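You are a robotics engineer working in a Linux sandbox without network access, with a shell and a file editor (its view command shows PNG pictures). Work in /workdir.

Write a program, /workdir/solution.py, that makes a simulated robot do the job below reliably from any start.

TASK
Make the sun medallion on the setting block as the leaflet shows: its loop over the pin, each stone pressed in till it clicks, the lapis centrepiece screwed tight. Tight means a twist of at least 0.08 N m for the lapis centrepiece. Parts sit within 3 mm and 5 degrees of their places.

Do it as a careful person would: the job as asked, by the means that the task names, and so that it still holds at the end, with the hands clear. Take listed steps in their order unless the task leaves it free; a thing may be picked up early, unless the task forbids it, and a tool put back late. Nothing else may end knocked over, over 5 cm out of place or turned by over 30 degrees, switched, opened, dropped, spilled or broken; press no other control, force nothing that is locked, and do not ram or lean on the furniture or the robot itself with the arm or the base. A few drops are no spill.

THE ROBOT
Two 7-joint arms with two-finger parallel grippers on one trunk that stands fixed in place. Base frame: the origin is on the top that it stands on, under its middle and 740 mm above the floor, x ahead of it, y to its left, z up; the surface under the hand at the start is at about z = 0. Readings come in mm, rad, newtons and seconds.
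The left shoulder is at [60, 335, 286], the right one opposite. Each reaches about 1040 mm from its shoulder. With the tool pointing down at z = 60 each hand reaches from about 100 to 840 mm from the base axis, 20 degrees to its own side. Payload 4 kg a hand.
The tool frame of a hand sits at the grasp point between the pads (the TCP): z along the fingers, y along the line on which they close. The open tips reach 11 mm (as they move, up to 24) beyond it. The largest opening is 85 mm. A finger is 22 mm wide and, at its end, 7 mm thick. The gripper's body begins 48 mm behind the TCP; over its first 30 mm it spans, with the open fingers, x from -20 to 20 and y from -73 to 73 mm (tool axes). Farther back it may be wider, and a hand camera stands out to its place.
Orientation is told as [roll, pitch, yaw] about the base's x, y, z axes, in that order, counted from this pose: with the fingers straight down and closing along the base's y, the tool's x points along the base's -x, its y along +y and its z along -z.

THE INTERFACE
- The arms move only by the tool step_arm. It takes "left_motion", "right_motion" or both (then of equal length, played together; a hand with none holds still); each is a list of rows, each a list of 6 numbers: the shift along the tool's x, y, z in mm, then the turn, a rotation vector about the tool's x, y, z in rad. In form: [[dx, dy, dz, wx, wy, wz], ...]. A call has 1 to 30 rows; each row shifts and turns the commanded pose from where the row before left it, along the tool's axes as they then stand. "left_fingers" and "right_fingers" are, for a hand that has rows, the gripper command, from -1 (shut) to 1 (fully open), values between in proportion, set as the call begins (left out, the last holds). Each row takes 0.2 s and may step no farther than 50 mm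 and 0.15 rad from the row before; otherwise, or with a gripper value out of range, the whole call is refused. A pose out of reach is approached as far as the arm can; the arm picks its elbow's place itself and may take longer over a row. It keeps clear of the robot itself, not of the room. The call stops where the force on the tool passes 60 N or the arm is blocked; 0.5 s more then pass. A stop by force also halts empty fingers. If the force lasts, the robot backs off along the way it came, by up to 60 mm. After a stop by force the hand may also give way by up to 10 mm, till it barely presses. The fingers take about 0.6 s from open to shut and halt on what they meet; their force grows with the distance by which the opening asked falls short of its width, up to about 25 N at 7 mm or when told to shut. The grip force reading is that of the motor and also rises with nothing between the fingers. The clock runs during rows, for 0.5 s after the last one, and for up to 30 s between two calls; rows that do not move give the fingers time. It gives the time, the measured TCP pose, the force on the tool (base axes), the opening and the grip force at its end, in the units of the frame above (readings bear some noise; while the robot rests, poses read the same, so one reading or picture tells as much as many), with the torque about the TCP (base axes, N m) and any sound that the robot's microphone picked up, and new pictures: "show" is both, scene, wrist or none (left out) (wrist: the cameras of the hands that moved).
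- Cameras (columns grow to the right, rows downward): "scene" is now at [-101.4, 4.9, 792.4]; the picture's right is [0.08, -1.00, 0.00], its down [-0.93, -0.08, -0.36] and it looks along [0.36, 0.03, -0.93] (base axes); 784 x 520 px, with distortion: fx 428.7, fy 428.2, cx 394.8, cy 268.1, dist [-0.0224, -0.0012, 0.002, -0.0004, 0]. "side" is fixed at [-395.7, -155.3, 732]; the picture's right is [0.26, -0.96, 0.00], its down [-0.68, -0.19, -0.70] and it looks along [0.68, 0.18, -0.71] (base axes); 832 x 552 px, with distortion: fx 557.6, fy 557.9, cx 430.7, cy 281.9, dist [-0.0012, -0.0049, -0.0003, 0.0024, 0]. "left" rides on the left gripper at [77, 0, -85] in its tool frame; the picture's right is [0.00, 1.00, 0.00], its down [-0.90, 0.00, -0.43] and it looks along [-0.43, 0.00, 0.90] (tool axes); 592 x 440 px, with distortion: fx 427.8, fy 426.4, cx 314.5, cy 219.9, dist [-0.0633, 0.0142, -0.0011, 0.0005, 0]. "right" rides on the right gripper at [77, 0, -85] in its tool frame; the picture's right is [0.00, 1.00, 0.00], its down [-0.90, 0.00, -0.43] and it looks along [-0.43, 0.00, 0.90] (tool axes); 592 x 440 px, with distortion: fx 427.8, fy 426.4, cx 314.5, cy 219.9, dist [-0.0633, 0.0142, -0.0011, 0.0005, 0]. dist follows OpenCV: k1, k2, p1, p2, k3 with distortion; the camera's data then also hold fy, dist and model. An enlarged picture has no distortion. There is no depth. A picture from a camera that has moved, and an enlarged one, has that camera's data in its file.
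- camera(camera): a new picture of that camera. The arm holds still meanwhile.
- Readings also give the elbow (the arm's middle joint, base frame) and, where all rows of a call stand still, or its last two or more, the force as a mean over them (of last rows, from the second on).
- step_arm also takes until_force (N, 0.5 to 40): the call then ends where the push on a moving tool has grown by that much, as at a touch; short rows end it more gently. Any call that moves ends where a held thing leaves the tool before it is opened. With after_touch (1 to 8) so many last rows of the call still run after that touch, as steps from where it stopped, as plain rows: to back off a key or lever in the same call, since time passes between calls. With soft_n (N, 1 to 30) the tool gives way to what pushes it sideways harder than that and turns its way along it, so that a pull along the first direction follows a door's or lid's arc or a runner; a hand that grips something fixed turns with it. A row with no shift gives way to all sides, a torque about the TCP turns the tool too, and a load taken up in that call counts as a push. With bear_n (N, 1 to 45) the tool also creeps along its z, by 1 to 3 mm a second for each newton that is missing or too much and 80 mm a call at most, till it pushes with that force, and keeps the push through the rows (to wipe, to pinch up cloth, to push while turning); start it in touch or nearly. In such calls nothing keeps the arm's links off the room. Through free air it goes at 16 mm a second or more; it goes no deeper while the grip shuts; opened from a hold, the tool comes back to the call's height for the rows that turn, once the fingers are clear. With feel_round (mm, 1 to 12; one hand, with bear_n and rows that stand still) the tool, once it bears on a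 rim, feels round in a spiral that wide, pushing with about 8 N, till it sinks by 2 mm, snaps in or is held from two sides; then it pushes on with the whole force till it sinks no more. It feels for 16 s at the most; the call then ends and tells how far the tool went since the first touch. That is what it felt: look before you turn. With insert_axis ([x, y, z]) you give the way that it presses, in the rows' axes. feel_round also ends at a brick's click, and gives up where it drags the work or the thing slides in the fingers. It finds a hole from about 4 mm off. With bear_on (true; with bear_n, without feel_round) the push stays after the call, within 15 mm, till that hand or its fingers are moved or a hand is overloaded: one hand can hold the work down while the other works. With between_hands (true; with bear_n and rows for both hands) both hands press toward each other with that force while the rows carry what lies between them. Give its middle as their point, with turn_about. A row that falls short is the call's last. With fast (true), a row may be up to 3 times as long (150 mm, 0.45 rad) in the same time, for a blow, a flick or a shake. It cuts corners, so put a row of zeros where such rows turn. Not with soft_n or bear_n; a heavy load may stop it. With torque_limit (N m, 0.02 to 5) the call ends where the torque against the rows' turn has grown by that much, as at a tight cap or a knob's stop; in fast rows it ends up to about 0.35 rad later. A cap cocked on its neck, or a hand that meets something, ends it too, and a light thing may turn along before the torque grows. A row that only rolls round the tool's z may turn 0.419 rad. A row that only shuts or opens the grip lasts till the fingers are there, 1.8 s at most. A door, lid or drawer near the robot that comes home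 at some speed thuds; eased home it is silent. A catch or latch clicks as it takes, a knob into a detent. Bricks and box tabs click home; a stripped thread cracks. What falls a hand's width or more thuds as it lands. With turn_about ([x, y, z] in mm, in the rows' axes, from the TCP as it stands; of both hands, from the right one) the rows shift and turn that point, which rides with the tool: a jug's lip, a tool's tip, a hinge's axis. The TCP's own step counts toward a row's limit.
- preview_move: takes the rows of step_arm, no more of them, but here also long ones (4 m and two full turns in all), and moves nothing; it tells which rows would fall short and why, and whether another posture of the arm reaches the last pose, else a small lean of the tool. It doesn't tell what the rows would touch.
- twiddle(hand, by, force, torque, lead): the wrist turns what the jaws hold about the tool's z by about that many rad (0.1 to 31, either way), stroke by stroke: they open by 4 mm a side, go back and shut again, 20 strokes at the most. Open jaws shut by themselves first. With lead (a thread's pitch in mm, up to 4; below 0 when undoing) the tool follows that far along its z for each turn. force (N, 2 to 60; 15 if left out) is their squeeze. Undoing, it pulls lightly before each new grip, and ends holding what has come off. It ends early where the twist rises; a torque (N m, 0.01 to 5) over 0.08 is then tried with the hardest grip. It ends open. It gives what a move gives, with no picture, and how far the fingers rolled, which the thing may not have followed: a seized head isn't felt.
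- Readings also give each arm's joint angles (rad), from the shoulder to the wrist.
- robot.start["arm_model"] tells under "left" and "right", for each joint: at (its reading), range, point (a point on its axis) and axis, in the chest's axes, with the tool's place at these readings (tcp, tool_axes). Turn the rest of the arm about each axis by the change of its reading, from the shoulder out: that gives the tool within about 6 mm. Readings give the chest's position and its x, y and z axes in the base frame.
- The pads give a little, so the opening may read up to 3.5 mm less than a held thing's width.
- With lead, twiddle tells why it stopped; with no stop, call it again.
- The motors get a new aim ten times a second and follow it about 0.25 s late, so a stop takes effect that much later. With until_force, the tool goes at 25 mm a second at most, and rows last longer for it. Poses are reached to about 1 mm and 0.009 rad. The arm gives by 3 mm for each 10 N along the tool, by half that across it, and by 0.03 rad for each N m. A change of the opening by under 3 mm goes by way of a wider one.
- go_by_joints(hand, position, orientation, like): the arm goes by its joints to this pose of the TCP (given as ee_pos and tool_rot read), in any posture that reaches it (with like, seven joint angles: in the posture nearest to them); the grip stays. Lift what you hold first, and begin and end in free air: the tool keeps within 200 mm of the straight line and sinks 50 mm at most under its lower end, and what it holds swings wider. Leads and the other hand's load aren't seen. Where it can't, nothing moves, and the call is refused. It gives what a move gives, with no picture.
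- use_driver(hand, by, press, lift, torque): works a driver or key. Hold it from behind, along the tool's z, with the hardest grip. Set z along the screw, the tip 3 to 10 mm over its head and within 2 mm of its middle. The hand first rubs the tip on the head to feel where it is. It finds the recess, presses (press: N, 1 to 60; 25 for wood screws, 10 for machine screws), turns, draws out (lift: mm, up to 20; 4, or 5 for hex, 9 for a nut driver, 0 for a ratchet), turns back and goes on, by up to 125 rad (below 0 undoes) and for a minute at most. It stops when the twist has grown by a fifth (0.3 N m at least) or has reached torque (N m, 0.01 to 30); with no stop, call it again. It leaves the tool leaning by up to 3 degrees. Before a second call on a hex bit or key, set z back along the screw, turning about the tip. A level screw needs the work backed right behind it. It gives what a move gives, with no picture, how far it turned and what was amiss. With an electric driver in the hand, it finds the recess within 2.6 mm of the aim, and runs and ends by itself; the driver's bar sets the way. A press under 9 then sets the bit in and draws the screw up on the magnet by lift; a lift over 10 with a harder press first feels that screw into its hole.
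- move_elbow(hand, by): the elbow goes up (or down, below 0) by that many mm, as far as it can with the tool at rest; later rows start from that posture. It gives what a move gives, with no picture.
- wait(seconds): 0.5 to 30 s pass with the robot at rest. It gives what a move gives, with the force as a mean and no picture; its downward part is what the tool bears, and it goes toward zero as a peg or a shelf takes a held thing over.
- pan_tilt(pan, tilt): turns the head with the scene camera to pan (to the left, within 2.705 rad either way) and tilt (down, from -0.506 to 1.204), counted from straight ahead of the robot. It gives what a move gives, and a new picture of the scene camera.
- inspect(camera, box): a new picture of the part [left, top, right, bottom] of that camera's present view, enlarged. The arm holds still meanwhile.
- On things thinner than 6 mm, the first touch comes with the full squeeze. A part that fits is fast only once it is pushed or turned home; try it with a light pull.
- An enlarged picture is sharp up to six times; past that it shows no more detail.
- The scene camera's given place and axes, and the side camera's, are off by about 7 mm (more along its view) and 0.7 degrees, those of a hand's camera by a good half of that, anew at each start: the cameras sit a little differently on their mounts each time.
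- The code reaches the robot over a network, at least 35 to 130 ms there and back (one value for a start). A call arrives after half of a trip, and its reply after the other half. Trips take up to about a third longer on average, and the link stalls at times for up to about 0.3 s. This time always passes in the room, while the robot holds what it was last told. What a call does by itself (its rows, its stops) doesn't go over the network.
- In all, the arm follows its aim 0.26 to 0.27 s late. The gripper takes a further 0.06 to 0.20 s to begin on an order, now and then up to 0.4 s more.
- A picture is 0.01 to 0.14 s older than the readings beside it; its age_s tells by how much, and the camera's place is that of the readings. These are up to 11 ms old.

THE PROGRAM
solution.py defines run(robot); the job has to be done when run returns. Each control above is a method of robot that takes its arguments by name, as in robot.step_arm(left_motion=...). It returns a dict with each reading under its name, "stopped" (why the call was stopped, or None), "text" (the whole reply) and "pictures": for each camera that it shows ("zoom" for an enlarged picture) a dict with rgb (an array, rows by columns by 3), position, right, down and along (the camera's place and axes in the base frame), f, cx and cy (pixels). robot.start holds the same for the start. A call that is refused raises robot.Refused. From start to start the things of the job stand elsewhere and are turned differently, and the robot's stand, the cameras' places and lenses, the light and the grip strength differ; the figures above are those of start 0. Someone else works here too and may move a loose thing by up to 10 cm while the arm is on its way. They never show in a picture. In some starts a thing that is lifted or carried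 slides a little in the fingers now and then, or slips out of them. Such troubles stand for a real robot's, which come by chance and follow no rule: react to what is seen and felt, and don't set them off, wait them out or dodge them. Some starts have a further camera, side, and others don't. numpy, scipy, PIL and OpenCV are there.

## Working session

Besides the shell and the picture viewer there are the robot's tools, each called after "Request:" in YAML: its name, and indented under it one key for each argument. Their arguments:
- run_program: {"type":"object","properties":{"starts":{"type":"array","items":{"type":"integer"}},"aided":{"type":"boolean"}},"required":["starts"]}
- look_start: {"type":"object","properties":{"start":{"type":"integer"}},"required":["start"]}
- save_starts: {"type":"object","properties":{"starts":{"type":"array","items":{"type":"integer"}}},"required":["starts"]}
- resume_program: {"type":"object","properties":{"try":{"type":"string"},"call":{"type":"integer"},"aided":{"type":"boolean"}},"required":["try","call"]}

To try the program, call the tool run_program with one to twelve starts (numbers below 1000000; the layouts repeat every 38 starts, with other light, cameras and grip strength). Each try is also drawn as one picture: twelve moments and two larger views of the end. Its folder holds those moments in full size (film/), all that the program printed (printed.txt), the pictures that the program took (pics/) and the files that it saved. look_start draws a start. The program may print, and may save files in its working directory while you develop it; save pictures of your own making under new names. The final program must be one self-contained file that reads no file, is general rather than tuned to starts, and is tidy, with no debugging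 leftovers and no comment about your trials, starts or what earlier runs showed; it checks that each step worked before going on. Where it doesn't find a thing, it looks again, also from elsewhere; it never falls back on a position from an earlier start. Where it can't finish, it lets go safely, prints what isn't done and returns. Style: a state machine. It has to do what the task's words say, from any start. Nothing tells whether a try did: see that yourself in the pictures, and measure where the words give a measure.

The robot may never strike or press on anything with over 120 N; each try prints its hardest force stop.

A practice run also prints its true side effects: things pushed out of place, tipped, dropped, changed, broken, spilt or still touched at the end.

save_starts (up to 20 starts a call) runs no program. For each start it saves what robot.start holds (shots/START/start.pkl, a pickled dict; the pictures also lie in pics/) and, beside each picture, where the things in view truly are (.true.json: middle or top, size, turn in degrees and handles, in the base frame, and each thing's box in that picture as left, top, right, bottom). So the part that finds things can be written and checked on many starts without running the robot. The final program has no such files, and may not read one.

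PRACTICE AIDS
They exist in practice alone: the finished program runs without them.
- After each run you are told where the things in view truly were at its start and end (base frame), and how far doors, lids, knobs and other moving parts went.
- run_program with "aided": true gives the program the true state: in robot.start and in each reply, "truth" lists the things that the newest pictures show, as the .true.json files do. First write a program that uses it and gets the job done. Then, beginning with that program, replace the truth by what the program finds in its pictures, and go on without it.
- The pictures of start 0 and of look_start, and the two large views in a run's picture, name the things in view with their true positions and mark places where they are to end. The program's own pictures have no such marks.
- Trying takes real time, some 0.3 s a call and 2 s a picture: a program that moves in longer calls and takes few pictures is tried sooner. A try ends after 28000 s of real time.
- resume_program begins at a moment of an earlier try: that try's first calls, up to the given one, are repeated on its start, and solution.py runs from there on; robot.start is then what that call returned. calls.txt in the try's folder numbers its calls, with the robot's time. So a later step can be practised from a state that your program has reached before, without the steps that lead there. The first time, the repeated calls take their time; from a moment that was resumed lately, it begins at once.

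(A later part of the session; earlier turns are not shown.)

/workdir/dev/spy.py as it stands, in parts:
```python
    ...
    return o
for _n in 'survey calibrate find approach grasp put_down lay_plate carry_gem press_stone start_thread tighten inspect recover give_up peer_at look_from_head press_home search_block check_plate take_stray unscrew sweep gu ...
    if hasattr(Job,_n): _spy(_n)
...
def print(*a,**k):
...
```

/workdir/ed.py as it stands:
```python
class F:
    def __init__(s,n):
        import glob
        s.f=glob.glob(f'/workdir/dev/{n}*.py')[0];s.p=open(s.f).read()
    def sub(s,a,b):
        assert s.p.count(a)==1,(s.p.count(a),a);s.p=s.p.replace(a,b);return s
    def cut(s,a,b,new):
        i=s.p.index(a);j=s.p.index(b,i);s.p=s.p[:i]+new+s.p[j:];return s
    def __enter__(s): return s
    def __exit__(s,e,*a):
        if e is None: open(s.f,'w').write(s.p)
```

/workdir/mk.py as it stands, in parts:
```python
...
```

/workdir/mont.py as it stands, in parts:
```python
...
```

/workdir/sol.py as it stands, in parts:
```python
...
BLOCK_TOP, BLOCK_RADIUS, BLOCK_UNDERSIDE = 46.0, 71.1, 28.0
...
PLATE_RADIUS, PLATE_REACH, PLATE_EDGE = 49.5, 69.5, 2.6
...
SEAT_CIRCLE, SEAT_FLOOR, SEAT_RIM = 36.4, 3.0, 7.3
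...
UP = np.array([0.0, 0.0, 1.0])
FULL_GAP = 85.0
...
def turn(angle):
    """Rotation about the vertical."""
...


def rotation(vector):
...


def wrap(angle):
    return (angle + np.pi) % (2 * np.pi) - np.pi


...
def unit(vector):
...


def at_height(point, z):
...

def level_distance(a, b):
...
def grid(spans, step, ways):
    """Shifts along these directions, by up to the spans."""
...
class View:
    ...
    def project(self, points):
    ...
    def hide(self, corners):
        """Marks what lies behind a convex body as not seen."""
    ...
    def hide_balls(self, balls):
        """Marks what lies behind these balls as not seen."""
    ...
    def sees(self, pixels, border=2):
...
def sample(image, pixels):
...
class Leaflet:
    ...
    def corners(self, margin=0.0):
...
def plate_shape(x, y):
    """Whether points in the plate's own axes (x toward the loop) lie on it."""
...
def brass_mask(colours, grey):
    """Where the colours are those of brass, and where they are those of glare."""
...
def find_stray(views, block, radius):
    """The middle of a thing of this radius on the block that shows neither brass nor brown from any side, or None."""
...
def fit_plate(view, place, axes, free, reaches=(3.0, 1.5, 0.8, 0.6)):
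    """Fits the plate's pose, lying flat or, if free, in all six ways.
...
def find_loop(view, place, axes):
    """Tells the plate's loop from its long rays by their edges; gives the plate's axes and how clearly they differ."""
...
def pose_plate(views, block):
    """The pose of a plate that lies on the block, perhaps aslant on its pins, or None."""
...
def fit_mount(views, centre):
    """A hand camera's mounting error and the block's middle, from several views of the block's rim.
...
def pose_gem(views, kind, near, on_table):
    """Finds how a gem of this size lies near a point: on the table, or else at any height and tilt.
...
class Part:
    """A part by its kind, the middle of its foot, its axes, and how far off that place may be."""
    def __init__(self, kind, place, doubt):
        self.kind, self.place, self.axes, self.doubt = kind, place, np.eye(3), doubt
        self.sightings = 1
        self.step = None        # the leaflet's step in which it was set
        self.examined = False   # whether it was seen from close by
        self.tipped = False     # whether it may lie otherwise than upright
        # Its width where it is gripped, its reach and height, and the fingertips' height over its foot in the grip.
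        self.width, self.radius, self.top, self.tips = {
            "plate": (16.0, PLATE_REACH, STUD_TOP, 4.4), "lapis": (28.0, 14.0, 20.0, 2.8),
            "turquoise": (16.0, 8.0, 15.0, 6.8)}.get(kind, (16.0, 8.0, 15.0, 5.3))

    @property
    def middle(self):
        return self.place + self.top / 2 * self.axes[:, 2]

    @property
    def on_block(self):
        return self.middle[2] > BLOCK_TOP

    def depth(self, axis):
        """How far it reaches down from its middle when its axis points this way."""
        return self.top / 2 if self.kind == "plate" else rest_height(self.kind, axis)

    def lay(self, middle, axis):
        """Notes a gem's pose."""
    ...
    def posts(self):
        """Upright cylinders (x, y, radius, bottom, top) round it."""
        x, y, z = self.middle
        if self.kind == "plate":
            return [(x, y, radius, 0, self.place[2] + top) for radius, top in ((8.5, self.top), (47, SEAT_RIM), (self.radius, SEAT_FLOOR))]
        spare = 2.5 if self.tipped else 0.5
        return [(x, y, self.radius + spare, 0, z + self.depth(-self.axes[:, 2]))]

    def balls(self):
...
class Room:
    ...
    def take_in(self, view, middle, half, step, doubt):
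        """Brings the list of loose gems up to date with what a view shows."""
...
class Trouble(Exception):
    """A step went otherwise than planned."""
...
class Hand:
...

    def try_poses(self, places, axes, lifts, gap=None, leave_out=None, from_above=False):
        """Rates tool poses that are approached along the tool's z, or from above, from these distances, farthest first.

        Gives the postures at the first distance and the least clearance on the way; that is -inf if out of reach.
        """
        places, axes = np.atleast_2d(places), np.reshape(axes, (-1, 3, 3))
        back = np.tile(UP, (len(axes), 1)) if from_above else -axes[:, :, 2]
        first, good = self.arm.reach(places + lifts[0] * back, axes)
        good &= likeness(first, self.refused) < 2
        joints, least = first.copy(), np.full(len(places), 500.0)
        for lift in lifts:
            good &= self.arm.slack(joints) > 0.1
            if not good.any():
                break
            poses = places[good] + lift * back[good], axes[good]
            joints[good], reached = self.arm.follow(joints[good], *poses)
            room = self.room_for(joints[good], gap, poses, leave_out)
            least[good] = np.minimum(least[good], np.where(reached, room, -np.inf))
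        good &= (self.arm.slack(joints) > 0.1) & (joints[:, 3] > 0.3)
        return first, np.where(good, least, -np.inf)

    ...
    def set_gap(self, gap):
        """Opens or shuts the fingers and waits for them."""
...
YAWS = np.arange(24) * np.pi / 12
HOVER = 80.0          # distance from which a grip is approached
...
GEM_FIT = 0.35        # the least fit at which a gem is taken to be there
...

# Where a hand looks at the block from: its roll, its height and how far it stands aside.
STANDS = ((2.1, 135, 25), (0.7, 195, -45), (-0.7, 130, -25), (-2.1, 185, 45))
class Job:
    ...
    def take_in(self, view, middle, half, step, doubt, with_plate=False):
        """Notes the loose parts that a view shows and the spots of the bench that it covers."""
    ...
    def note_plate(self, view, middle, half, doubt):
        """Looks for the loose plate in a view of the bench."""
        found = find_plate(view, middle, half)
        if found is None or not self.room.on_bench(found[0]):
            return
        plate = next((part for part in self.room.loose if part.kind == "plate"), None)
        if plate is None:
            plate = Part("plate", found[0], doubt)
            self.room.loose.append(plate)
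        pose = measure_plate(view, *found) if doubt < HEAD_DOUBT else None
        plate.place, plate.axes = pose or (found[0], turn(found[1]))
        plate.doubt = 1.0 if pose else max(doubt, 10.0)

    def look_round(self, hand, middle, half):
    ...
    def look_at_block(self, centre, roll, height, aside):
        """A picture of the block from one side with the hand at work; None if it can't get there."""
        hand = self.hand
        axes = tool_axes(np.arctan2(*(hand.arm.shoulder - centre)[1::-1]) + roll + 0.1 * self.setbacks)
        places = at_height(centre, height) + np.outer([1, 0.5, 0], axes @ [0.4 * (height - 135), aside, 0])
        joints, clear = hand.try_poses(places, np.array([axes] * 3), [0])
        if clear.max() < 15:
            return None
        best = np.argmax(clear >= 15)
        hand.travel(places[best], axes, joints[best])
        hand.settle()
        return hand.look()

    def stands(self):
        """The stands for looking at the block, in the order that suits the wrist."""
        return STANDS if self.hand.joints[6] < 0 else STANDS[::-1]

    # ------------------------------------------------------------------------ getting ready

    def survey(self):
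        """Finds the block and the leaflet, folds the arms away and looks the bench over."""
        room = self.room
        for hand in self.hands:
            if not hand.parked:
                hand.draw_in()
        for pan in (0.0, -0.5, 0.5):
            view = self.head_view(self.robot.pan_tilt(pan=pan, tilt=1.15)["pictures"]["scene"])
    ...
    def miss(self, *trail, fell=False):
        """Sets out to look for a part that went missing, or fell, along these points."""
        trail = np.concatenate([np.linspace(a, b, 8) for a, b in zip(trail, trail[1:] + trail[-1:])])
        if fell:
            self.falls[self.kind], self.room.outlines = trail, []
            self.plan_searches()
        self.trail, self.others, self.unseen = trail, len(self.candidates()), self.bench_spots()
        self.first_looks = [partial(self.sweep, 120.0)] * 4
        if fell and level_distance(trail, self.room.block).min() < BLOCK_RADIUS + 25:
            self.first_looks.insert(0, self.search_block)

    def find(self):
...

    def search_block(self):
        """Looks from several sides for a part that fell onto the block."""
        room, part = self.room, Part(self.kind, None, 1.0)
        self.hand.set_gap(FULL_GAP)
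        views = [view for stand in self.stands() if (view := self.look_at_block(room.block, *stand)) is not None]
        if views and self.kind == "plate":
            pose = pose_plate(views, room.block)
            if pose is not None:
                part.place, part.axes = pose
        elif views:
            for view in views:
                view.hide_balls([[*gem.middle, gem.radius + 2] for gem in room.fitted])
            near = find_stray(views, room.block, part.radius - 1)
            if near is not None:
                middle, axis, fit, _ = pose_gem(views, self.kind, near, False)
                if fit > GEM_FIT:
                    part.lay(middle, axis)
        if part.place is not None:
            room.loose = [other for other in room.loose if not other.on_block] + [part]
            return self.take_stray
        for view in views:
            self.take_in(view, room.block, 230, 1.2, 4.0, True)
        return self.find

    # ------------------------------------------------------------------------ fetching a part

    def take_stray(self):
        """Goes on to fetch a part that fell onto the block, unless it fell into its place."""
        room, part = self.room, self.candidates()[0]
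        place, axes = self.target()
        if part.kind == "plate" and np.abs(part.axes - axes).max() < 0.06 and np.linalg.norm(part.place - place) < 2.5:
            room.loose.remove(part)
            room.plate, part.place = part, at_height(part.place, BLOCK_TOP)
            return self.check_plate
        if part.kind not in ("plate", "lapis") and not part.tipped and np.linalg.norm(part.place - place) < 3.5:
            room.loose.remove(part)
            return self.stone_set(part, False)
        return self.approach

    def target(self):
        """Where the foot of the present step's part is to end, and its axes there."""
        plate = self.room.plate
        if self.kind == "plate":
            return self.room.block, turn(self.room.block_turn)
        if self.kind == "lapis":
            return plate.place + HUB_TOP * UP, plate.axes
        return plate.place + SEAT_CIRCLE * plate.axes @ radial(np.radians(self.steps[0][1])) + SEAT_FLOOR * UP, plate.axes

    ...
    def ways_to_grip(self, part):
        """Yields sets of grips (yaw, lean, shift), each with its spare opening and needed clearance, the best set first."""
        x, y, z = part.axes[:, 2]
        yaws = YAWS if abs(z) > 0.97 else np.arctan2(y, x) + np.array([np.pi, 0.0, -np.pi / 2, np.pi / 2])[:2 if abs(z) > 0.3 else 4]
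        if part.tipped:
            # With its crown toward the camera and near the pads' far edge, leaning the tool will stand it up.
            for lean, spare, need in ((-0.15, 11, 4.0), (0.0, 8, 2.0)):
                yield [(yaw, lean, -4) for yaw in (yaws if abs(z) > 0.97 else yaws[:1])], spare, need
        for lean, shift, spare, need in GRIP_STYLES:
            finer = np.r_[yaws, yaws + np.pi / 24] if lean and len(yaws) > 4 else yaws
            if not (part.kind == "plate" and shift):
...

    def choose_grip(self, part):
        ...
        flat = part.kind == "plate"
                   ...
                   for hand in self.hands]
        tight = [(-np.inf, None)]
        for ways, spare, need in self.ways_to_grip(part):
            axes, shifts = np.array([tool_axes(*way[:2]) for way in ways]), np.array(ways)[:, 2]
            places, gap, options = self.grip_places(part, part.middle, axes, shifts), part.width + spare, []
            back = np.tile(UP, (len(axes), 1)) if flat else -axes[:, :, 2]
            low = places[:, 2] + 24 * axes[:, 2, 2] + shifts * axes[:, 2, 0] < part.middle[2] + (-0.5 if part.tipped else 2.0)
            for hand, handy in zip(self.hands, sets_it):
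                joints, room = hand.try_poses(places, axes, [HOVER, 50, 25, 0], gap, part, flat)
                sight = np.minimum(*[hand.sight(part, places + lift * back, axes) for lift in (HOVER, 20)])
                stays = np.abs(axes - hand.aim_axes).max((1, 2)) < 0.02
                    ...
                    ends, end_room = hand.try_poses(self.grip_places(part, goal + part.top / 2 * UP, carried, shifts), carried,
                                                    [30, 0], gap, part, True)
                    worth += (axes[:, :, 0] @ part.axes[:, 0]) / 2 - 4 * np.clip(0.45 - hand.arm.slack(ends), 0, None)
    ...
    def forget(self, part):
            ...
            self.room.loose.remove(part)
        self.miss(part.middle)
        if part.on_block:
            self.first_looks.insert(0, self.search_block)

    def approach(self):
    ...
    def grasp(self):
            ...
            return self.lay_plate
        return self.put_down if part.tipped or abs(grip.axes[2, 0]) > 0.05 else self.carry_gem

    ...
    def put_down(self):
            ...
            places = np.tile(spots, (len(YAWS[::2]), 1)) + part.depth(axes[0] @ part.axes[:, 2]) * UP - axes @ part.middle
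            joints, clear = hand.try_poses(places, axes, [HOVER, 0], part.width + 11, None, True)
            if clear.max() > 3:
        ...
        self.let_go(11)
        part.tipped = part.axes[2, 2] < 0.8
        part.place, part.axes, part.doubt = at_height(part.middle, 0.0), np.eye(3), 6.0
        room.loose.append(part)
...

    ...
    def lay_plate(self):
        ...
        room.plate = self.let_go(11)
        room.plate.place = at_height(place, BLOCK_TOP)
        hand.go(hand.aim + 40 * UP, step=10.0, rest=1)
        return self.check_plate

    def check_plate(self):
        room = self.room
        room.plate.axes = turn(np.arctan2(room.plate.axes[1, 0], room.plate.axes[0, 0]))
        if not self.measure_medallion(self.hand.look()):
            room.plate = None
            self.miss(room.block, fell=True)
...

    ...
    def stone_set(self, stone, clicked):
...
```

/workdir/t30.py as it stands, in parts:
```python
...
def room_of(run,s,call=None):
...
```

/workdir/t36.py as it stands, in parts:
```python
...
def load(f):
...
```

View /workdir/v/a.png

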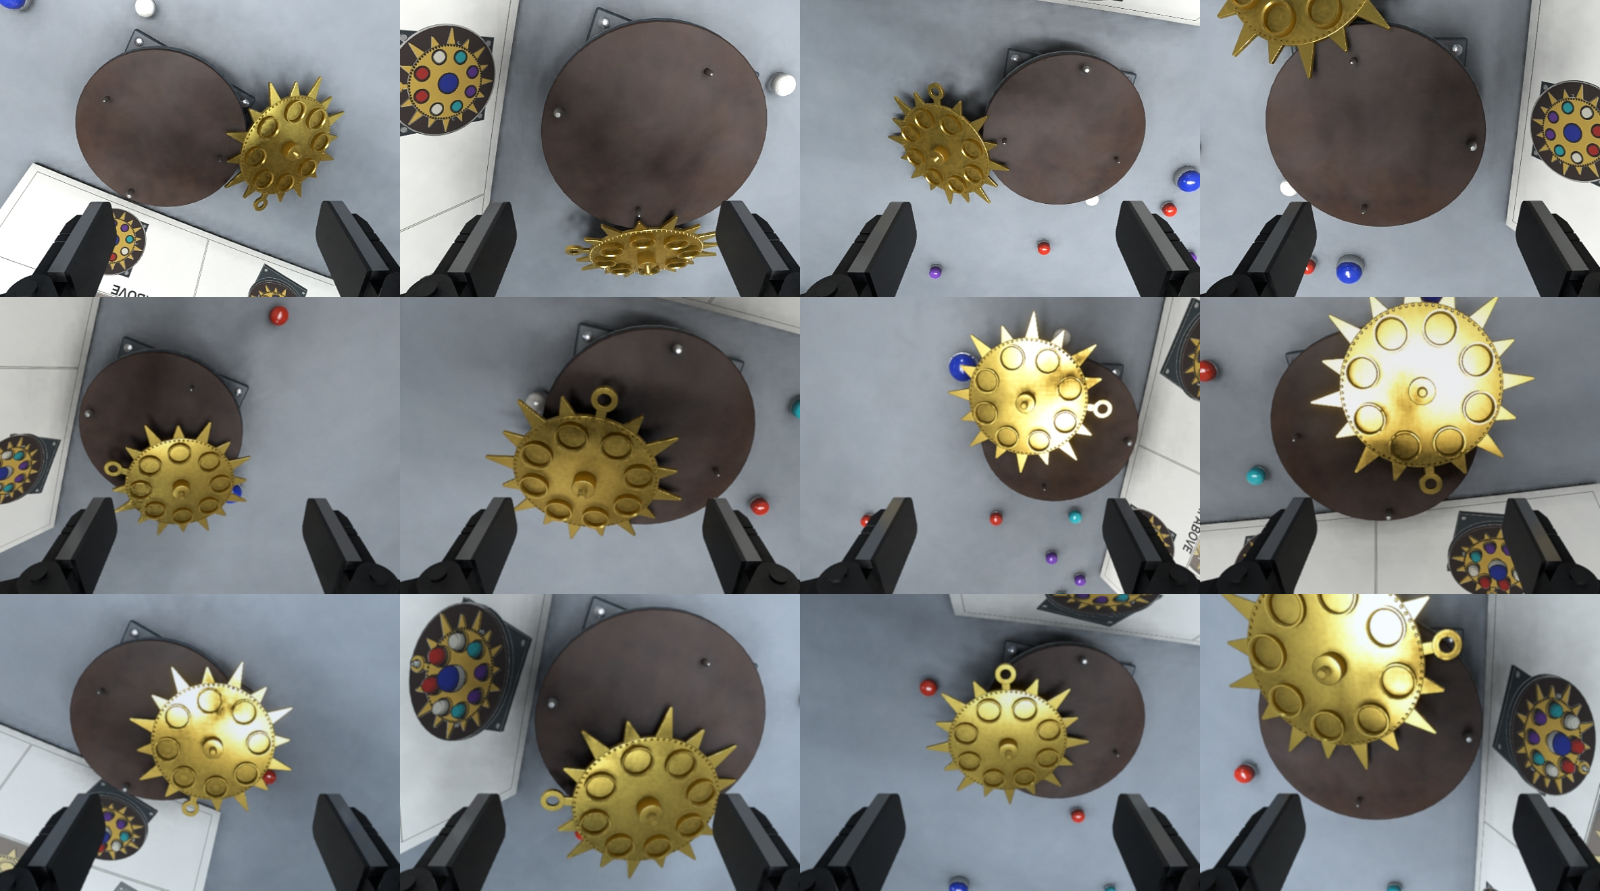

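```bash
cd /workdir && python3 - <<'E'
from ed import F
with F('p3') as f:
    f.cut('def pose_plate(views','def fit_mount(views','''def pose_plate(views, near):
    """The pose of a plate that lies on something, at any slant, within 130 mm of a point; None if it isn't seen."""
    spots = grid((78, 78), 3.0, np.eye(3)[:2])
    shape = np.float32(plate_shape(spots[:, 0], spots[:, 1])) - 0.5
    brass = [np.float32(np.any(brass_mask(view.rgb, view.grey), 0) - 0.5) * (view.clear > 0) for view in views]
    spots += PLATE_EDGE * UP

    def votes(points, masks):
        """For each view, up to 0.5 where the points lie on brass and down to -0.5 where they don't."""
        return np.array([sample(mask, pixels) * view.sees(pixels) for view, mask in zip(views, masks)
                         for pixels in [view.project(points)]])

    places = at_height(near, 30.0) + grid((130, 130, 24), 12.0, np.eye(3))
    place = places[(votes(places[:, None] + spots[::13], brass).sum(0) @ (shape[::13] + 0.2)).argmax()]
    axes = np.eye(3)
    for blur in (6.0, 2.0):
        masks = [cv2.GaussianBlur(mask, (0, 0), blur * view.focal[0] / np.linalg.norm(place - view.origin))
                 for view, mask in zip(views, brass)]
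        wanted = cv2.GaussianBlur(shape.reshape(53, 53), (0, 0), blur / 3).ravel()
        axes = max((axes @ turn(spin) for spin in np.arange(18) * np.pi / 72),
                   key=lambda axes: votes(place + spots @ axes.T, masks).sum(0) @ wanted)
        change = least_squares(lambda x: (votes(place + x[:3] + spots @ (rotation(x[3:] / 50) @ axes).T, masks) - wanted).ravel(),
                               np.zeros(6), loss="soft_l1", f_scale=0.2, max_nfev=15).x
        place, axes = place + change[:3], rotation(change[3:] / 50) @ axes
    axes, clearness = max((find_loop(view, place, axes) for view in views), key=lambda found: found[1])
    place, axes, fit = max((fit_plate(view, place, axes, True) for view in views), key=lambda found: found[2])
    return (place, axes) if fit > 0.45 and clearness > 0.2 else None


''')
    f.sub("turns = [turn(step * np.pi / 4) @ axes for step in range(8)]","turns = [axes @ turn(step * np.pi / 4) for step in range(8)]")
E
cat > t42.py <<'E'
import mk,lg,time
from sol import *
from t20 import view
from t30 import room_of
np.set_printoptions(precision=1,suppress=True,linewidth=200)
for s in (31,30,33,36,37,1,2,3):
    L=[l for l in lg.load(f'27:{s}') if l['tag']=='look_at_block'];room=room_of(27,s)
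    V=[view(l) for l in L[8:12]]
    for v in V: v.hide(room.leaflet.corners(6))
    t=[t for t in L[8]['truth'] if 'plate' in t['name']][0];t0=time.time();r=pose_plate(V,room.block)
    if r: p,a=r;print(s,p+10*a[:,2]-t['centre'],f"tilt {np.degrees(np.arccos(a[2,2])):.1f} {t['tilt']} yaw {np.degrees(np.arctan2(a[1,0],a[0,0]))-90:.1f} {t['yaw']} {time.time()-t0:.1f}s")
    else: print(s,None)
    print('   empty:',pose_plate([view(l) for l in L[4:8]],room.block) if s in(31,1) else '')
E
python3 t42.py
```

```text
31 [-0.1 -0.4  0.9] tilt 5.2 5 yaw -87.6 -87.0 2.0s
   empty: (array([414.5, 209.6,   0.9]), array([[-1. , -0.3,  0. ],
       [ 0.3, -1. ,  0. ],
       [ 0. ,  0. ,  1. ]]))
30 [ 0.   1.1 -1.1] tilt 10.2 10 yaw -91.0 -91.0 1.8s
   empty: 
33 [-0.6 -0.2  0.5] tilt 5.2 5 yaw -102.1 -102.0 1.3s
   empty: 
36 [-0.2  0.7  0.1] tilt 4.4 5 yaw -95.1 -95.0 1.6s
   empty: 
37 [-0.6  0.7 -0.8] tilt 6.2 7 yaw -105.9 -106.0 1.8s
   empty: 
1 [-0.2  0.5 -0.8] tilt 7.3 7 yaw -78.3 -78.0 2.2s
   empty: None
2 [-1.5 -0.2 -3.3] tilt 23.6 24 yaw -80.1 -84.0 1.2s
   empty: 
3 [-0.7  0.2  0.1] tilt 5.2 5 yaw -124.2 -124.0 1.5s
   empty: 
```

```bash
cd /workdir && python3 - <<'E'
from ed import F
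with F('p3') as f:
    f.sub('''    spots = grid((78, 78), 3.0, np.eye(3)[:2])
    shape = np.float32(plate_shape(spots[:, 0], spots[:, 1])) - 0.5
''','''    spots = grid((78, 78), 3.0, np.eye(3)[:2]) + PLATE_EDGE * UP
    shape = np.float32(plate_shape(spots[:, 0], spots[:, 1])) - 0.5
''')
    f.sub('''    spots += PLATE_EDGE * UP
''','')
with F('p1') as f:
    f.sub('''def wrap(angle):''','''def slant_to(axis):
    """The shortest rotation that takes the vertical to this axis."""
    return rotation(unit(np.cross(UP, axis)) * np.arccos(np.clip(axis[2], -1, 1)))


def wrap(angle):''')
with F('p5') as f:
    f.sub('''    @property
    def on_block(self):
        return self.middle[2] > BLOCK_TOP

''','')
    f.sub('''        # Its width where''','''        self.propped = False    # whether it lies on something else than the bench
        # Its width where''')
    f.sub('''            return [(x, y, radius, 0, self.place[2] + top) for radius, top in ((8.5, self.top), (47, SEAT_RIM), (self.radius, SEAT_FLOOR))]
''','''            return [(x, y, radius, 0, self.place[2] + top + radius * np.hypot(*self.axes[:2, 2]))
                    for radius, top in ((8.5, self.top), (47, SEAT_RIM), (self.radius, SEAT_FLOOR))]
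''')
    f.sub('leave_out=None, from_above=False):','leave_out=None, back=None):')
    f.sub("along the tool's z, or from above, from these distances, farthest first.","along the tool's z, or against back, from these distances, farthest first.")
    f.sub("back = np.tile(UP, (len(axes), 1)) if from_above else -axes[:, :, 2]","back = -axes[:, :, 2] if back is None else np.broadcast_to(back, places.shape)")
    f.p=f.p.replace('on_block','propped')
with F('p6') as f:
    f.p=f.p.replace('on_block','propped')
    f.sub('''        plate.doubt = 1.0 if pose else max(doubt, 10.0)
''','''        plate.doubt, plate.propped = 1.0 if pose else max(doubt, 10.0), False
''')
    f.sub('''    # ------------------------------------------------------------------------ getting ready
''','''    def views_round(self, centre):
        """Pictures of a place from as many sides as a hand can get to, with the leaflet masked."""
        for _ in self.hands:
            self.hand.set_gap(FULL_GAP)
            views = [view for stand in self.stands() if (view := self.look_from(centre, *stand)) is not None]
            if len(views) > 1:
                for view in views:
                    view.hide(self.room.leaflet.corners(6))
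                return views
            self.hand = self.hand.other
        raise Trouble("no hand can look from several sides")

    # ------------------------------------------------------------------------ getting ready
''')
    f.p=f.p.replace('look_at_block','look_from')
    f.sub('"""A picture of the block from one side with the hand at work; None if it can\'t get there."""','"""A picture of a place from one side with the hand at work; None if it can\'t get there."""')
    f.sub('"""The stands for looking at the block, in the order that suits the wrist."""','"""The stands for looking, in the order that suits the wrist."""')
    f.sub("# Where a hand looks at the block from:","# Where a hand looks at a place from:")
    f.cut('    def search_block','    # ------------------------------------------------------------------------ fetching','''    def search_block(self):
        """Looks from several sides for a part that fell onto the block."""
        room, gem = self.room, Part(self.kind, None, 1.0)
        if self.kind == "plate":
            return partial(self.search_plate, room.block)
        views = self.views_round(room.block)
        for view in views:
            view.hide_balls([[*other.middle, other.radius + 2] for other in room.fitted])
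        near = find_stray(views, room.block, gem.radius - 1)
        if near is not None:
            middle, axis, fit, _ = pose_gem(views, self.kind, near, False)
            if fit > GEM_FIT:
                gem.lay(middle, axis)
                return partial(self.take_stray, gem)
        for view in views:
            self.take_in(view, room.block, 230, 1.2, 4.0)
        return self.find

    def search_plate(self, near):
        """Looks from several sides for the plate, which may lie aslant on something."""
        plate = Part("plate", None, 1.0)
        plate.place, plate.axes = pose_plate(self.views_round(near), near) or (None, None)
        return self.find if plate.place is None else partial(self.take_stray, plate)

''')
    f.cut('    def take_stray','    def target','''    def take_stray(self, part):
        """Goes on to fetch a part that fell onto something, unless it fell into its place."""
        room, (place, axes) = self.room, self.target()
        room.loose = [other for other in room.loose if not other.propped and other.kind != "plate"]
        if part.kind == "plate" and np.abs(part.axes - axes).max() < 0.06 and np.linalg.norm(part.place - place) < 2.5:
            room.plate = part
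            return self.check_plate
        if part.kind not in ("plate", "lapis") and not part.tipped and np.linalg.norm(part.place - place) < 3.5:
            return self.stone_set(part, False)
        part.propped = True
        room.loose.append(part)
        return self.approach

''')
    f.sub('''        room.plate.place = at_height(place, BLOCK_TOP)
''','')
    f.sub('''    def check_plate(self):
        room = self.room
''','''    def check_plate(self):
        """Looks whether the plate lies flat in its place."""
        room = self.room
        room.plate.place = at_height(room.plate.place, BLOCK_TOP)
''')
    f.sub('''        if fell and level_distance(trail, self.room.block).min() < BLOCK_RADIUS + 25:
            self.first_looks.insert(0, self.search_block)
''','''        if self.kind == "plate":
            self.first_looks.insert(0, partial(self.search_plate, trail.mean(0)))
        elif fell and level_distance(trail, self.room.block).min() < BLOCK_RADIUS + 25:
            self.first_looks.insert(0, self.search_block)
''')
    f.sub('''        self.miss(part.middle)
        if part.propped:
            self.first_looks.insert(0, self.search_block)
''','''        self.miss(part.middle, fell=part.propped)
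''')
    f.sub('''        yaws = YAWS if abs(z) > 0.97 else np.arctan2(y, x) + np.array([np.pi, 0.0, -np.pi / 2, np.pi / 2])[:2 if abs(z) > 0.3 else 4]
''','''        yaws = np.arctan2(y, x) + np.array([np.pi, 0.0, -np.pi / 2, np.pi / 2])[:2 if abs(z) > 0.3 else 4]
        yaws = YAWS if abs(z) > 0.97 or part.kind == "plate" else yaws
''')
    f.sub('''        tight = [(-np.inf, None)]
''','''        slant, tight = slant_to(part.axes[:, 2] if flat else UP), [(-np.inf, None)]
''')
    f.sub('''            back = np.tile(UP, (len(axes), 1)) if flat else -axes[:, :, 2]
            low = places[:, 2] + 24 * axes[:, 2, 2] + shifts * axes[:, 2, 0] < part.middle[2] + (-0.5 if part.tipped else 2.0)
''','''            low = places[:, 2] + 24 * axes[:, 2, 2] + shifts * axes[:, 2, 0] < part.middle[2] + (-0.5 if part.tipped else 2.0)
            places, axes = part.middle + (places - part.middle) @ slant.T, slant @ axes
            back = np.tile(slant[:, 2], (len(axes), 1)) if flat else -axes[:, :, 2]
''')
    f.sub("[HOVER, 50, 25, 0], gap, part, flat)","[HOVER, 50, 25, 0], gap, part, back)")
    f.sub("[30, 0], gap, part, True)","[30, 0], gap, part, UP)")
    f.sub("part.width + 11, None, True)","part.width + 11, None, UP)")
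    f.sub('''        part.tipped = part.axes[2, 2] < 0.8
''','''        part.tipped, part.propped = part.axes[2, 2] < 0.8, False
''')
    f.sub("return self.put_down if part.tipped or abs(grip.axes[2, 0]) > 0.05 else self.carry_gem","return self.put_down if part.tipped or abs(grip.axes[2, 0]) > 0.05 else self.carry_gem")
E
sed -i "s/search_block check_plate take_stray/search_block search_plate check_plate take_stray/" dev/spy.py; grep -n "look_at_block" *.py dev/*.py | cut -c1-80; python3 mk.py x4 && python3 t17.py 3 31 2>&1 | tail
```

```text
sol.py:1456:    def look_at_block(self, centre, roll, height, aside):
sol.py:1498:            view = self.look_at_block(centre, *stand)
sol.py:1607:        views = [view for stand in self.stands() if (view := self.lo
sol.py:2126:            view = self.look_at_block(room.block, *stand) if missing
solution.py:1440:    def look_at_block(self, centre, roll, height, aside):
solution.py:1482:            view = self.look_at_block(centre, *stand)
solution.py:1591:        views = [view for stand in self.stands() if (view := se
solution.py:2110:            view = self.look_at_block(room.block, *stand) if mi
t35.py:22:        V=[view(dict(x,mount=h.mount)) for x in L[i+1:i+9] if x['tag']
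t38.py:22:            if l['tag'] in('look_round','look_at_block') and l['calibr
t39.py:22:            if l['tag'] in('look_round','look_at_block') and l['calibr
t41.py:5:    L=lg.load(f'27:{s}');ims+=[cv2.resize(l['picture']['rgb'][:,:,::-1]
t42.py:7:    L=[l for l in lg.load(f'27:{s}') if l['tag']=='look_at_block'];room
3  l l l l l r ls l l11[  46. -231.] l 1.2s
31  l r r r rs r r l l ls 1.2s
```

Request:
run_program:
  starts: [31,2,30,1,33,36]
  aided: true

```text
start 31: the program ran to its end; ended at 389 s after 251 calls; force stops 0; side effects: none; picture: runs/028_start31/film.png
truly, at the start (base frame, mm): brass sun plate middle [417.0, 207.0, 10.0], turned 75.0 degrees; carnelian stone middle [253.0, 214.0, 7.0], turned -175.0 degrees; carnelian stone middle [455.0, -80.0, 7.0], turned -124.0 degrees; howlite stone middle [343.0, 69.0, 7.0], turned -161.0 degrees; howlite stone middle [222.0, 55.0, 7.0], turned 112.0 degrees; turquoise stone middle [261.0, 102.0, 7.0], turned -150.0 degrees; turquoise stone middle [184.0, 51.0, 7.0], turned 25.0 degrees; amethyst stone middle [342.0, -117.0, 7.0], turned 7.0 degrees; amethyst stone middle [199.0, -207.0, 7.0], turned -28.0 degrees; lapis centrepiece middle [443.0, -22.0, 10.0], turned 134.0 degrees; leaflet middle [638.0, 77.0, 133.0], turned -91.0 degrees
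truly, at the end (base frame, mm): brass sun plate middle [436.0, 66.0, 56.0], turned -90.0 degrees; carnelian stone middle [258.0, 47.0, 8.0], turned -130.0 degrees; carnelian stone middle [455.0, -80.0, 7.0], turned -124.0 degrees; howlite stone middle [343.0, 69.0, 7.0], turned -161.0 degrees; howlite stone middle [222.0, 55.0, 7.0], turned 112.0 degrees; turquoise stone middle [261.0, 102.0, 7.0], turned -150.0 degrees; turquoise stone middle [184.0, 51.0, 7.0], turned 25.0 degrees; amethyst stone middle [342.0, -117.0, 7.0], turned 7.0 degrees; amethyst stone middle [199.0, -207.0, 7.0], turned -28.0 degrees; lapis centrepiece middle [443.0, -22.0, 10.0], turned 134.0 degrees
[43] DROP plate off [-1.52  5.18] -> (array([434.,  68.,  62.]), array([-1.27,  3.02, 16.  ]), 5, -88.0)
[43] Setback: dropped
[88] DROP carnelian off [-13.93  31.46] -> (array([455., -80.,   7.]), array([  19.73, -144.98,  -39.  ]), 0, -124.0)
[88] Setback: dropped
[249] Stopping: the carnelian can't be brought to its place
[250] Not done: carnelian, carnelian, howlite, howlite, turquoise, turquoise, amethyst, amethyst, lapis
[251] calls 251 pics 86 sim 388.6 real 276 cpu 36

start 2: the program ran to its end; ended at 873 s after 427 calls; force stops 0; side effects: none; picture: runs/028_start2/film.png
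truly, at the start (base frame, mm): brass sun plate middle [335.0, 296.0, 10.0], turned 178.0 degrees; carnelian stone middle [270.0, 40.0, 7.0], turned 77.0 degrees; carnelian stone middle [354.0, -94.0, 7.0], turned 12.0 degrees; howlite stone middle [276.0, -235.0, 7.0], turned -28.0 degrees; howlite stone middle [354.0, 4.0, 7.0], turned 103.0 degrees; turquoise stone middle [463.0, -273.0, 7.0], turned 99.0 degrees; turquoise stone middle [428.0, -211.0, 7.0], turned 142.0 degrees; amethyst stone middle [284.0, -156.0, 7.0], turned 72.0 degrees; amethyst stone middle [201.0, 171.0, 7.0], turned -178.0 degrees; lapis centrepiece middle [397.0, -97.0, 10.0], turned 112.0 degrees; leaflet middle [632.0, 177.0, 133.0], turned -87.0 degrees
truly, at the end (base frame, mm): brass sun plate middle [436.0, 64.0, 56.0], turned -90.0 degrees; carnelian stone middle [468.0, 78.0, 57.0], turned -75.0 degrees; carnelian stone middle [469.0, 50.0, 56.0], turned 64.0 degrees; howlite stone middle [450.0, 98.0, 56.0], turned 62.0 degrees; howlite stone middle [703.0, 711.0, -208.0], turned 159.0 degrees; turquoise stone middle [463.0, -273.0, 7.0], turned 99.0 degrees; turquoise stone middle [428.0, -211.0, 7.0], turned 142.0 degrees; amethyst stone middle [284.0, -156.0, 7.0], turned 72.0 degrees; amethyst stone middle [201.0, 171.0, 7.0], turned -178.0 degrees; lapis centrepiece middle [397.0, -97.0, 10.0], turned 112.0 degrees
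[43] DROP plate off [-26.98  56.8 ] -> (array([384., 195.,  14.]), array([-51.18, 130.02, -32.  ]), 3, -86.0)
[43] Setback: dropped
[86] DROP carnelian off [-24.79  -5.  ] -> (array([413.,  65.,  57.]), array([-22.18,   0.02,  11.  ]), 121, 161.0)
[86] Setback: dropped
[102] Setback: there is no room to grip the carnelian
[115] Setback: there is no room to grip the carnelian
[128] Setback: there is no room to grip the carnelian
[141] Setback: there is no room to grip the carnelian
[154] Setback: there is no room to grip the carnelian
[167] Setback: there is no room to grip the carnelian
[180] Setback: there is no room to grip the carnelian
[193] Setback: there is no room to grip the carnelian
[231] A stone gives no click.
[261] DROP howlite off [11.18 31.03] -> (array([ 276., -235.,    7.]), array([-159.18, -299.98,  -39.  ]), 0, -28.0)
[261] Setback: dropped
[427] Stopping: no howlite was found
[427] Not done: howlite, turquoise, turquoise, amethyst, amethyst, lapis
[427] calls 427 pics 136 sim 868.1 real 616 cpu 106

start 30: the program ran to its end; ended at 702 s after 417 calls; force stops 0; side effects: none; picture: runs/028_start30/film.png
truly, at the start (base frame, mm): brass sun plate middle [267.0, 257.0, 10.0], turned -42.0 degrees; carnelian stone middle [377.0, -63.0, 7.0], turned -169.0 degrees; carnelian stone middle [215.0, -75.0, 7.0], turned -86.0 degrees; howlite stone middle [433.0, 149.0, 7.0], turned -37.0 degrees; howlite stone middle [339.0, -238.0, 7.0], turned -34.0 degrees; turquoise stone middle [474.0, -210.0, 7.0], turned -70.0 degrees; turquoise stone middle [473.0, -56.0, 7.0], turned 84.0 degrees; amethyst stone middle [496.0, -171.0, 7.0], turned 71.0 degrees; amethyst stone middle [451.0, -128.0, 7.0], turned 116.0 degrees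; lapis centrepiece middle [343.0, 118.0, 10.0], turned -146.0 degrees; leaflet middle [620.0, 45.0, 133.0], turned -90.0 degrees
truly, at the end (base frame, mm): brass sun plate middle [436.0, 66.0, 56.0], turned -90.0 degrees; carnelian stone middle [469.0, 52.0, 56.0], turned -113.0 degrees; carnelian stone middle [469.0, 80.0, 56.0], turned -41.0 degrees; howlite stone middle [450.0, 99.0, 56.0], turned -157.0 degrees; howlite stone middle [406.0, 189.0, 8.0], turned -30.0 degrees; turquoise stone middle [474.0, -210.0, 7.0], turned -70.0 degrees; turquoise stone middle [473.0, -56.0, 7.0], turned 84.0 degrees; amethyst stone middle [496.0, -171.0, 7.0], turned 71.0 degrees; amethyst stone middle [451.0, -128.0, 7.0], turned 116.0 degrees; lapis centrepiece middle [343.0, 118.0, 10.0], turned -146.0 degrees
[46] DROP plate off [-31.24  34.03] -> (array([345., 152.,  34.]), array([-90.46,  86.94, -12.  ]), 23, -109.0)
[46] Setback: dropped
[101] Setback: the carnelian isn't where it was
[114] DROP carnelian off [22.45 -8.78] -> (array([448.,  33.,  57.]), array([ 12.54, -32.06,  11.  ]), 170, 125.0)
[114] Setback: dropped
[245] DROP howlite off [-16.85 -66.9 ] -> (array([420.,  -1.,  53.]), array([-15.46, -66.06,   7.  ]), 0, 18.0)
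[245] Setback: dropped
[415] Stopping: the howlite can't be brought to its place
[416] Not done: howlite, turquoise, turquoise, amethyst, amethyst, lapis
[417] calls 417 pics 127 sim 701.7 real 486 cpu 65

start 1: the program ran to its end; ended at 913 s after 446 calls; force stops 0; side effects: none; picture: runs/028_start1/film.png
truly, at the start (base frame, mm): brass sun plate middle [328.0, 368.0, 10.0], turned 48.0 degrees; carnelian stone middle [319.0, 9.0, 7.0], turned 148.0 degrees; carnelian stone middle [441.0, 190.0, 7.0], turned 88.0 degrees; howlite stone middle [336.0, -170.0, 7.0], turned -138.0 degrees; howlite stone middle [407.0, -326.0, 7.0], turned 162.0 degrees; turquoise stone middle [445.0, -140.0, 7.0], turned 77.0 degrees; turquoise stone middle [194.0, -76.0, 7.0], turned 116.0 degrees; amethyst stone middle [410.0, -241.0, 7.0], turned -180.0 degrees; amethyst stone middle [243.0, -140.0, 7.0], turned 175.0 degrees; lapis centrepiece middle [168.0, 134.0, 10.0], turned 157.0 degrees; leaflet middle [621.0, -29.0, 133.0], turned -86.0 degrees
truly, at the end (base frame, mm): brass sun plate middle [436.0, 64.0, 56.0], turned -90.0 degrees; carnelian stone middle [469.0, 78.0, 56.0], turned -137.0 degrees; carnelian stone middle [469.0, 50.0, 56.0], turned -51.0 degrees; howlite stone middle [40.0, -1072.0, 8.0], turned 72.0 degrees; howlite stone middle [450.0, 98.0, 56.0], turned -46.0 degrees; turquoise stone middle [445.0, -140.0, 7.0], turned 77.0 degrees; turquoise stone middle [194.0, -76.0, 7.0], turned 116.0 degrees; amethyst stone middle [410.0, -241.0, 7.0], turned -180.0 degrees; amethyst stone middle [243.0, -140.0, 7.0], turned 175.0 degrees; lapis centrepiece middle [168.0, 134.0, 10.0], turned 157.0 degrees
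[43] DROP plate off [-17.41  44.95] -> (array([416., 107.,  64.]), array([-19.35,  42.27,  18.  ]), 7, -76.0)
[43] Setback: dropped
[86] DROP carnelian off [34.36 24.63] -> (array([408., 175.,   7.]), array([-27.35, 110.27, -39.  ]), 180, 10.0)
[86] Setback: dropped
[135] Setback: the left arm was stopped: stopped (left hand): the held thing left the tool; the commanded pose is now the measured one
[177] Setback: the carnelian isn't where it was
[201] Setback: the left arm was stopped: stopped (left hand): the held thing left the tool; the commanded pose is now the measured one
[237] DROP howlite off [ 8.86 18.47] -> (array([442.,  81.,  57.]), array([ 6.65, 16.27, 11.  ]), 174, -138.0)
[237] Setback: dropped
[261] Setback: the right arm was stopped: stopped (right hand): the held thing left the tool; the commanded pose is now the measured one
[446] Stopping: no howlite was found
[446] Not done: howlite, turquoise, turquoise, amethyst, amethyst, lapis
[446] calls 446 pics 138 sim 908.2 real 591 cpu 57

start 33: the program ran to its end; ended at 944 s after 426 calls; force stops 0; side effects: none; picture: runs/028_start33/film.png
truly, at the start (base frame, mm): brass sun plate middle [378.0, 164.0, 10.0], turned -176.0 degrees; carnelian stone middle [389.0, -277.0, 7.0], turned 5.0 degrees; carnelian stone middle [420.0, -153.0, 7.0], turned -113.0 degrees; howlite stone middle [372.0, -129.0, 7.0], turned 64.0 degrees; howlite stone middle [371.0, -173.0, 7.0], turned -47.0 degrees; turquoise stone middle [355.0, -213.0, 7.0], turned -39.0 degrees; turquoise stone middle [258.0, 80.0, 7.0], turned 22.0 degrees; amethyst stone middle [481.0, -306.0, 7.0], turned -16.0 degrees; amethyst stone middle [310.0, -42.0, 7.0], turned -10.0 degrees; lapis centrepiece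 middle [204.0, 131.0, 10.0], turned -71.0 degrees; leaflet middle [635.0, -64.0, 133.0], turned -91.0 degrees
truly, at the end (base frame, mm): brass sun plate middle [435.0, -35.0, 56.0], turned -90.0 degrees; carnelian stone middle [468.0, -21.0, 56.0], turned 5.0 degrees; carnelian stone middle [468.0, -49.0, 56.0], turned 8.0 degrees; howlite stone middle [448.0, -1.0, 56.0], turned 41.0 degrees; howlite stone middle [415.0, 36.0, 8.0], turned -97.0 degrees; turquoise stone middle [355.0, -213.0, 7.0], turned -39.0 degrees; turquoise stone middle [258.0, 80.0, 7.0], turned 22.0 degrees; amethyst stone middle [481.0, -306.0, 7.0], turned -16.0 degrees; amethyst stone middle [310.0, -42.0, 7.0], turned -10.0 degrees; lapis centrepiece middle [204.0, 131.0, 10.0], turned -71.0 degrees
[44] DROP plate off [-7.58 19.67] -> (array([428., -17.,  62.]), array([-7.06, 18.25, 16.  ]), 5, -102.0)
[44] Setback: dropped
[87] DROP carnelian off [29.23  6.92] -> (array([451., -32.,  57.]), array([15.94,  3.25, 11.  ]), 90, -121.0)
[87] Setback: dropped
[107] Setback: the fingers met something on the way to the carnelian
[114] Setback: the fingers met something on the way to the carnelian
[120] Setback: the fingers met something on the way to the carnelian
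[126] Setback: the fingers met something on the way to the carnelian
[131] Setback: the fingers met something on the way to the carnelian
[137] Setback: the fingers met something on the way to the carnelian
[142] Setback: the fingers met something on the way to the carnelian
[148] Setback: the fingers met something on the way to the carnelian
[220] DROP howlite off [ 1.43 15.82] -> (array([415.,  36.,   8.]), array([-20.06,  71.25, -38.  ]), 90, -97.0)
[220] Setback: dropped
[263] Setback: there is no room to grip the howlite
[276] Setback: there is no room to grip the howlite
[426] Stopping: no howlite was found
[426] Not done: howlite, turquoise, turquoise, amethyst, amethyst, lapis
[426] calls 426 pics 140 sim 938.6 real 616 cpu 76

start 36: the program ran to its end; ended at 1061 s after 458 calls; force stops 0; side effects: none; picture: runs/028_start36/film.png
truly, at the start (base frame, mm): brass sun plate middle [421.0, 252.0, 10.0], turned 79.0 degrees; carnelian stone middle [435.0, -142.0, 7.0], turned -2.0 degrees; carnelian stone middle [198.0, -230.0, 7.0], turned 16.0 degrees; howlite stone middle [284.0, -80.0, 7.0], turned 4.0 degrees; howlite stone middle [303.0, -337.0, 7.0], turned 109.0 degrees; turquoise stone middle [386.0, -352.0, 7.0], turned -49.0 degrees; turquoise stone middle [484.0, -300.0, 7.0], turned 63.0 degrees; amethyst stone middle [467.0, -186.0, 7.0], turned 70.0 degrees; amethyst stone middle [325.0, -124.0, 7.0], turned 0.0 degrees; lapis centrepiece middle [393.0, 77.0, 10.0], turned -121.0 degrees; leaflet middle [617.0, -48.0, 133.0], turned -89.0 degrees
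truly, at the end (base frame, mm): brass sun plate middle [435.0, -34.0, 56.0], turned -90.0 degrees; carnelian stone middle [469.0, -48.0, 56.0], turned -158.0 degrees; carnelian stone middle [469.0, -20.0, 56.0], turned 77.0 degrees; howlite stone middle [449.0, -1.0, 56.0], turned 35.0 degrees; howlite stone middle [449.0, -68.0, 56.0], turned 125.0 degrees; turquoise stone middle [421.0, -68.0, 56.0], turned 27.0 degrees; turquoise stone middle [421.0, 0.0, 57.0], turned 142.0 degrees; amethyst stone middle [401.0, -48.0, 56.0], turned 122.0 degrees; amethyst stone middle [401.0, -21.0, 56.0], turned 135.0 degrees; lapis centrepiece middle [435.0, -34.0, 69.0], turned 29.0 degrees
[36] Setback: the plate isn't where it was
[61] DROP plate off [-1.89  6.13] -> (array([436., -31.,  61.]), array([ 1.51,  4.15, 15.  ]), 5, -94.0)
[61] Setback: dropped
[104] DROP carnelian off [32.79 -5.07] -> (array([468.,  -4.,  57.]), array([33.51, 31.15, 11.  ]), 90, 148.0)
[104] Setback: dropped
[172] DROP howlite off [-18.15  -4.4 ] -> (array([417., -39.,  56.]), array([-17.49,  -3.85,  10.  ]), 0, 72.0)
[172] Setback: dropped
[227] DROP turquoise off [-11.61  17.72] -> (array([419., -19.,  58.]), array([-15.49,  16.15,  12.  ]), 76, -120.0)
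[227] Setback: dropped
[307] A stone gives no click.
[335] DROP amethyst off [-84.06 -26.44] -> (array([357., -62.,   7.]), array([-77.49, -26.85, -39.  ]), 0, 104.0)
[335] Setback: dropped
[408] DROP lapis off [-33.58  45.59] -> (array([399.,  10.,  59.]), array([-35.49,  45.15,  13.  ]), 1, -18.0)
[408] Setback: dropped
[457] The medallion is finished.
[458] calls 458 pics 94 sim 1060.5 real 735 cpu 56
```

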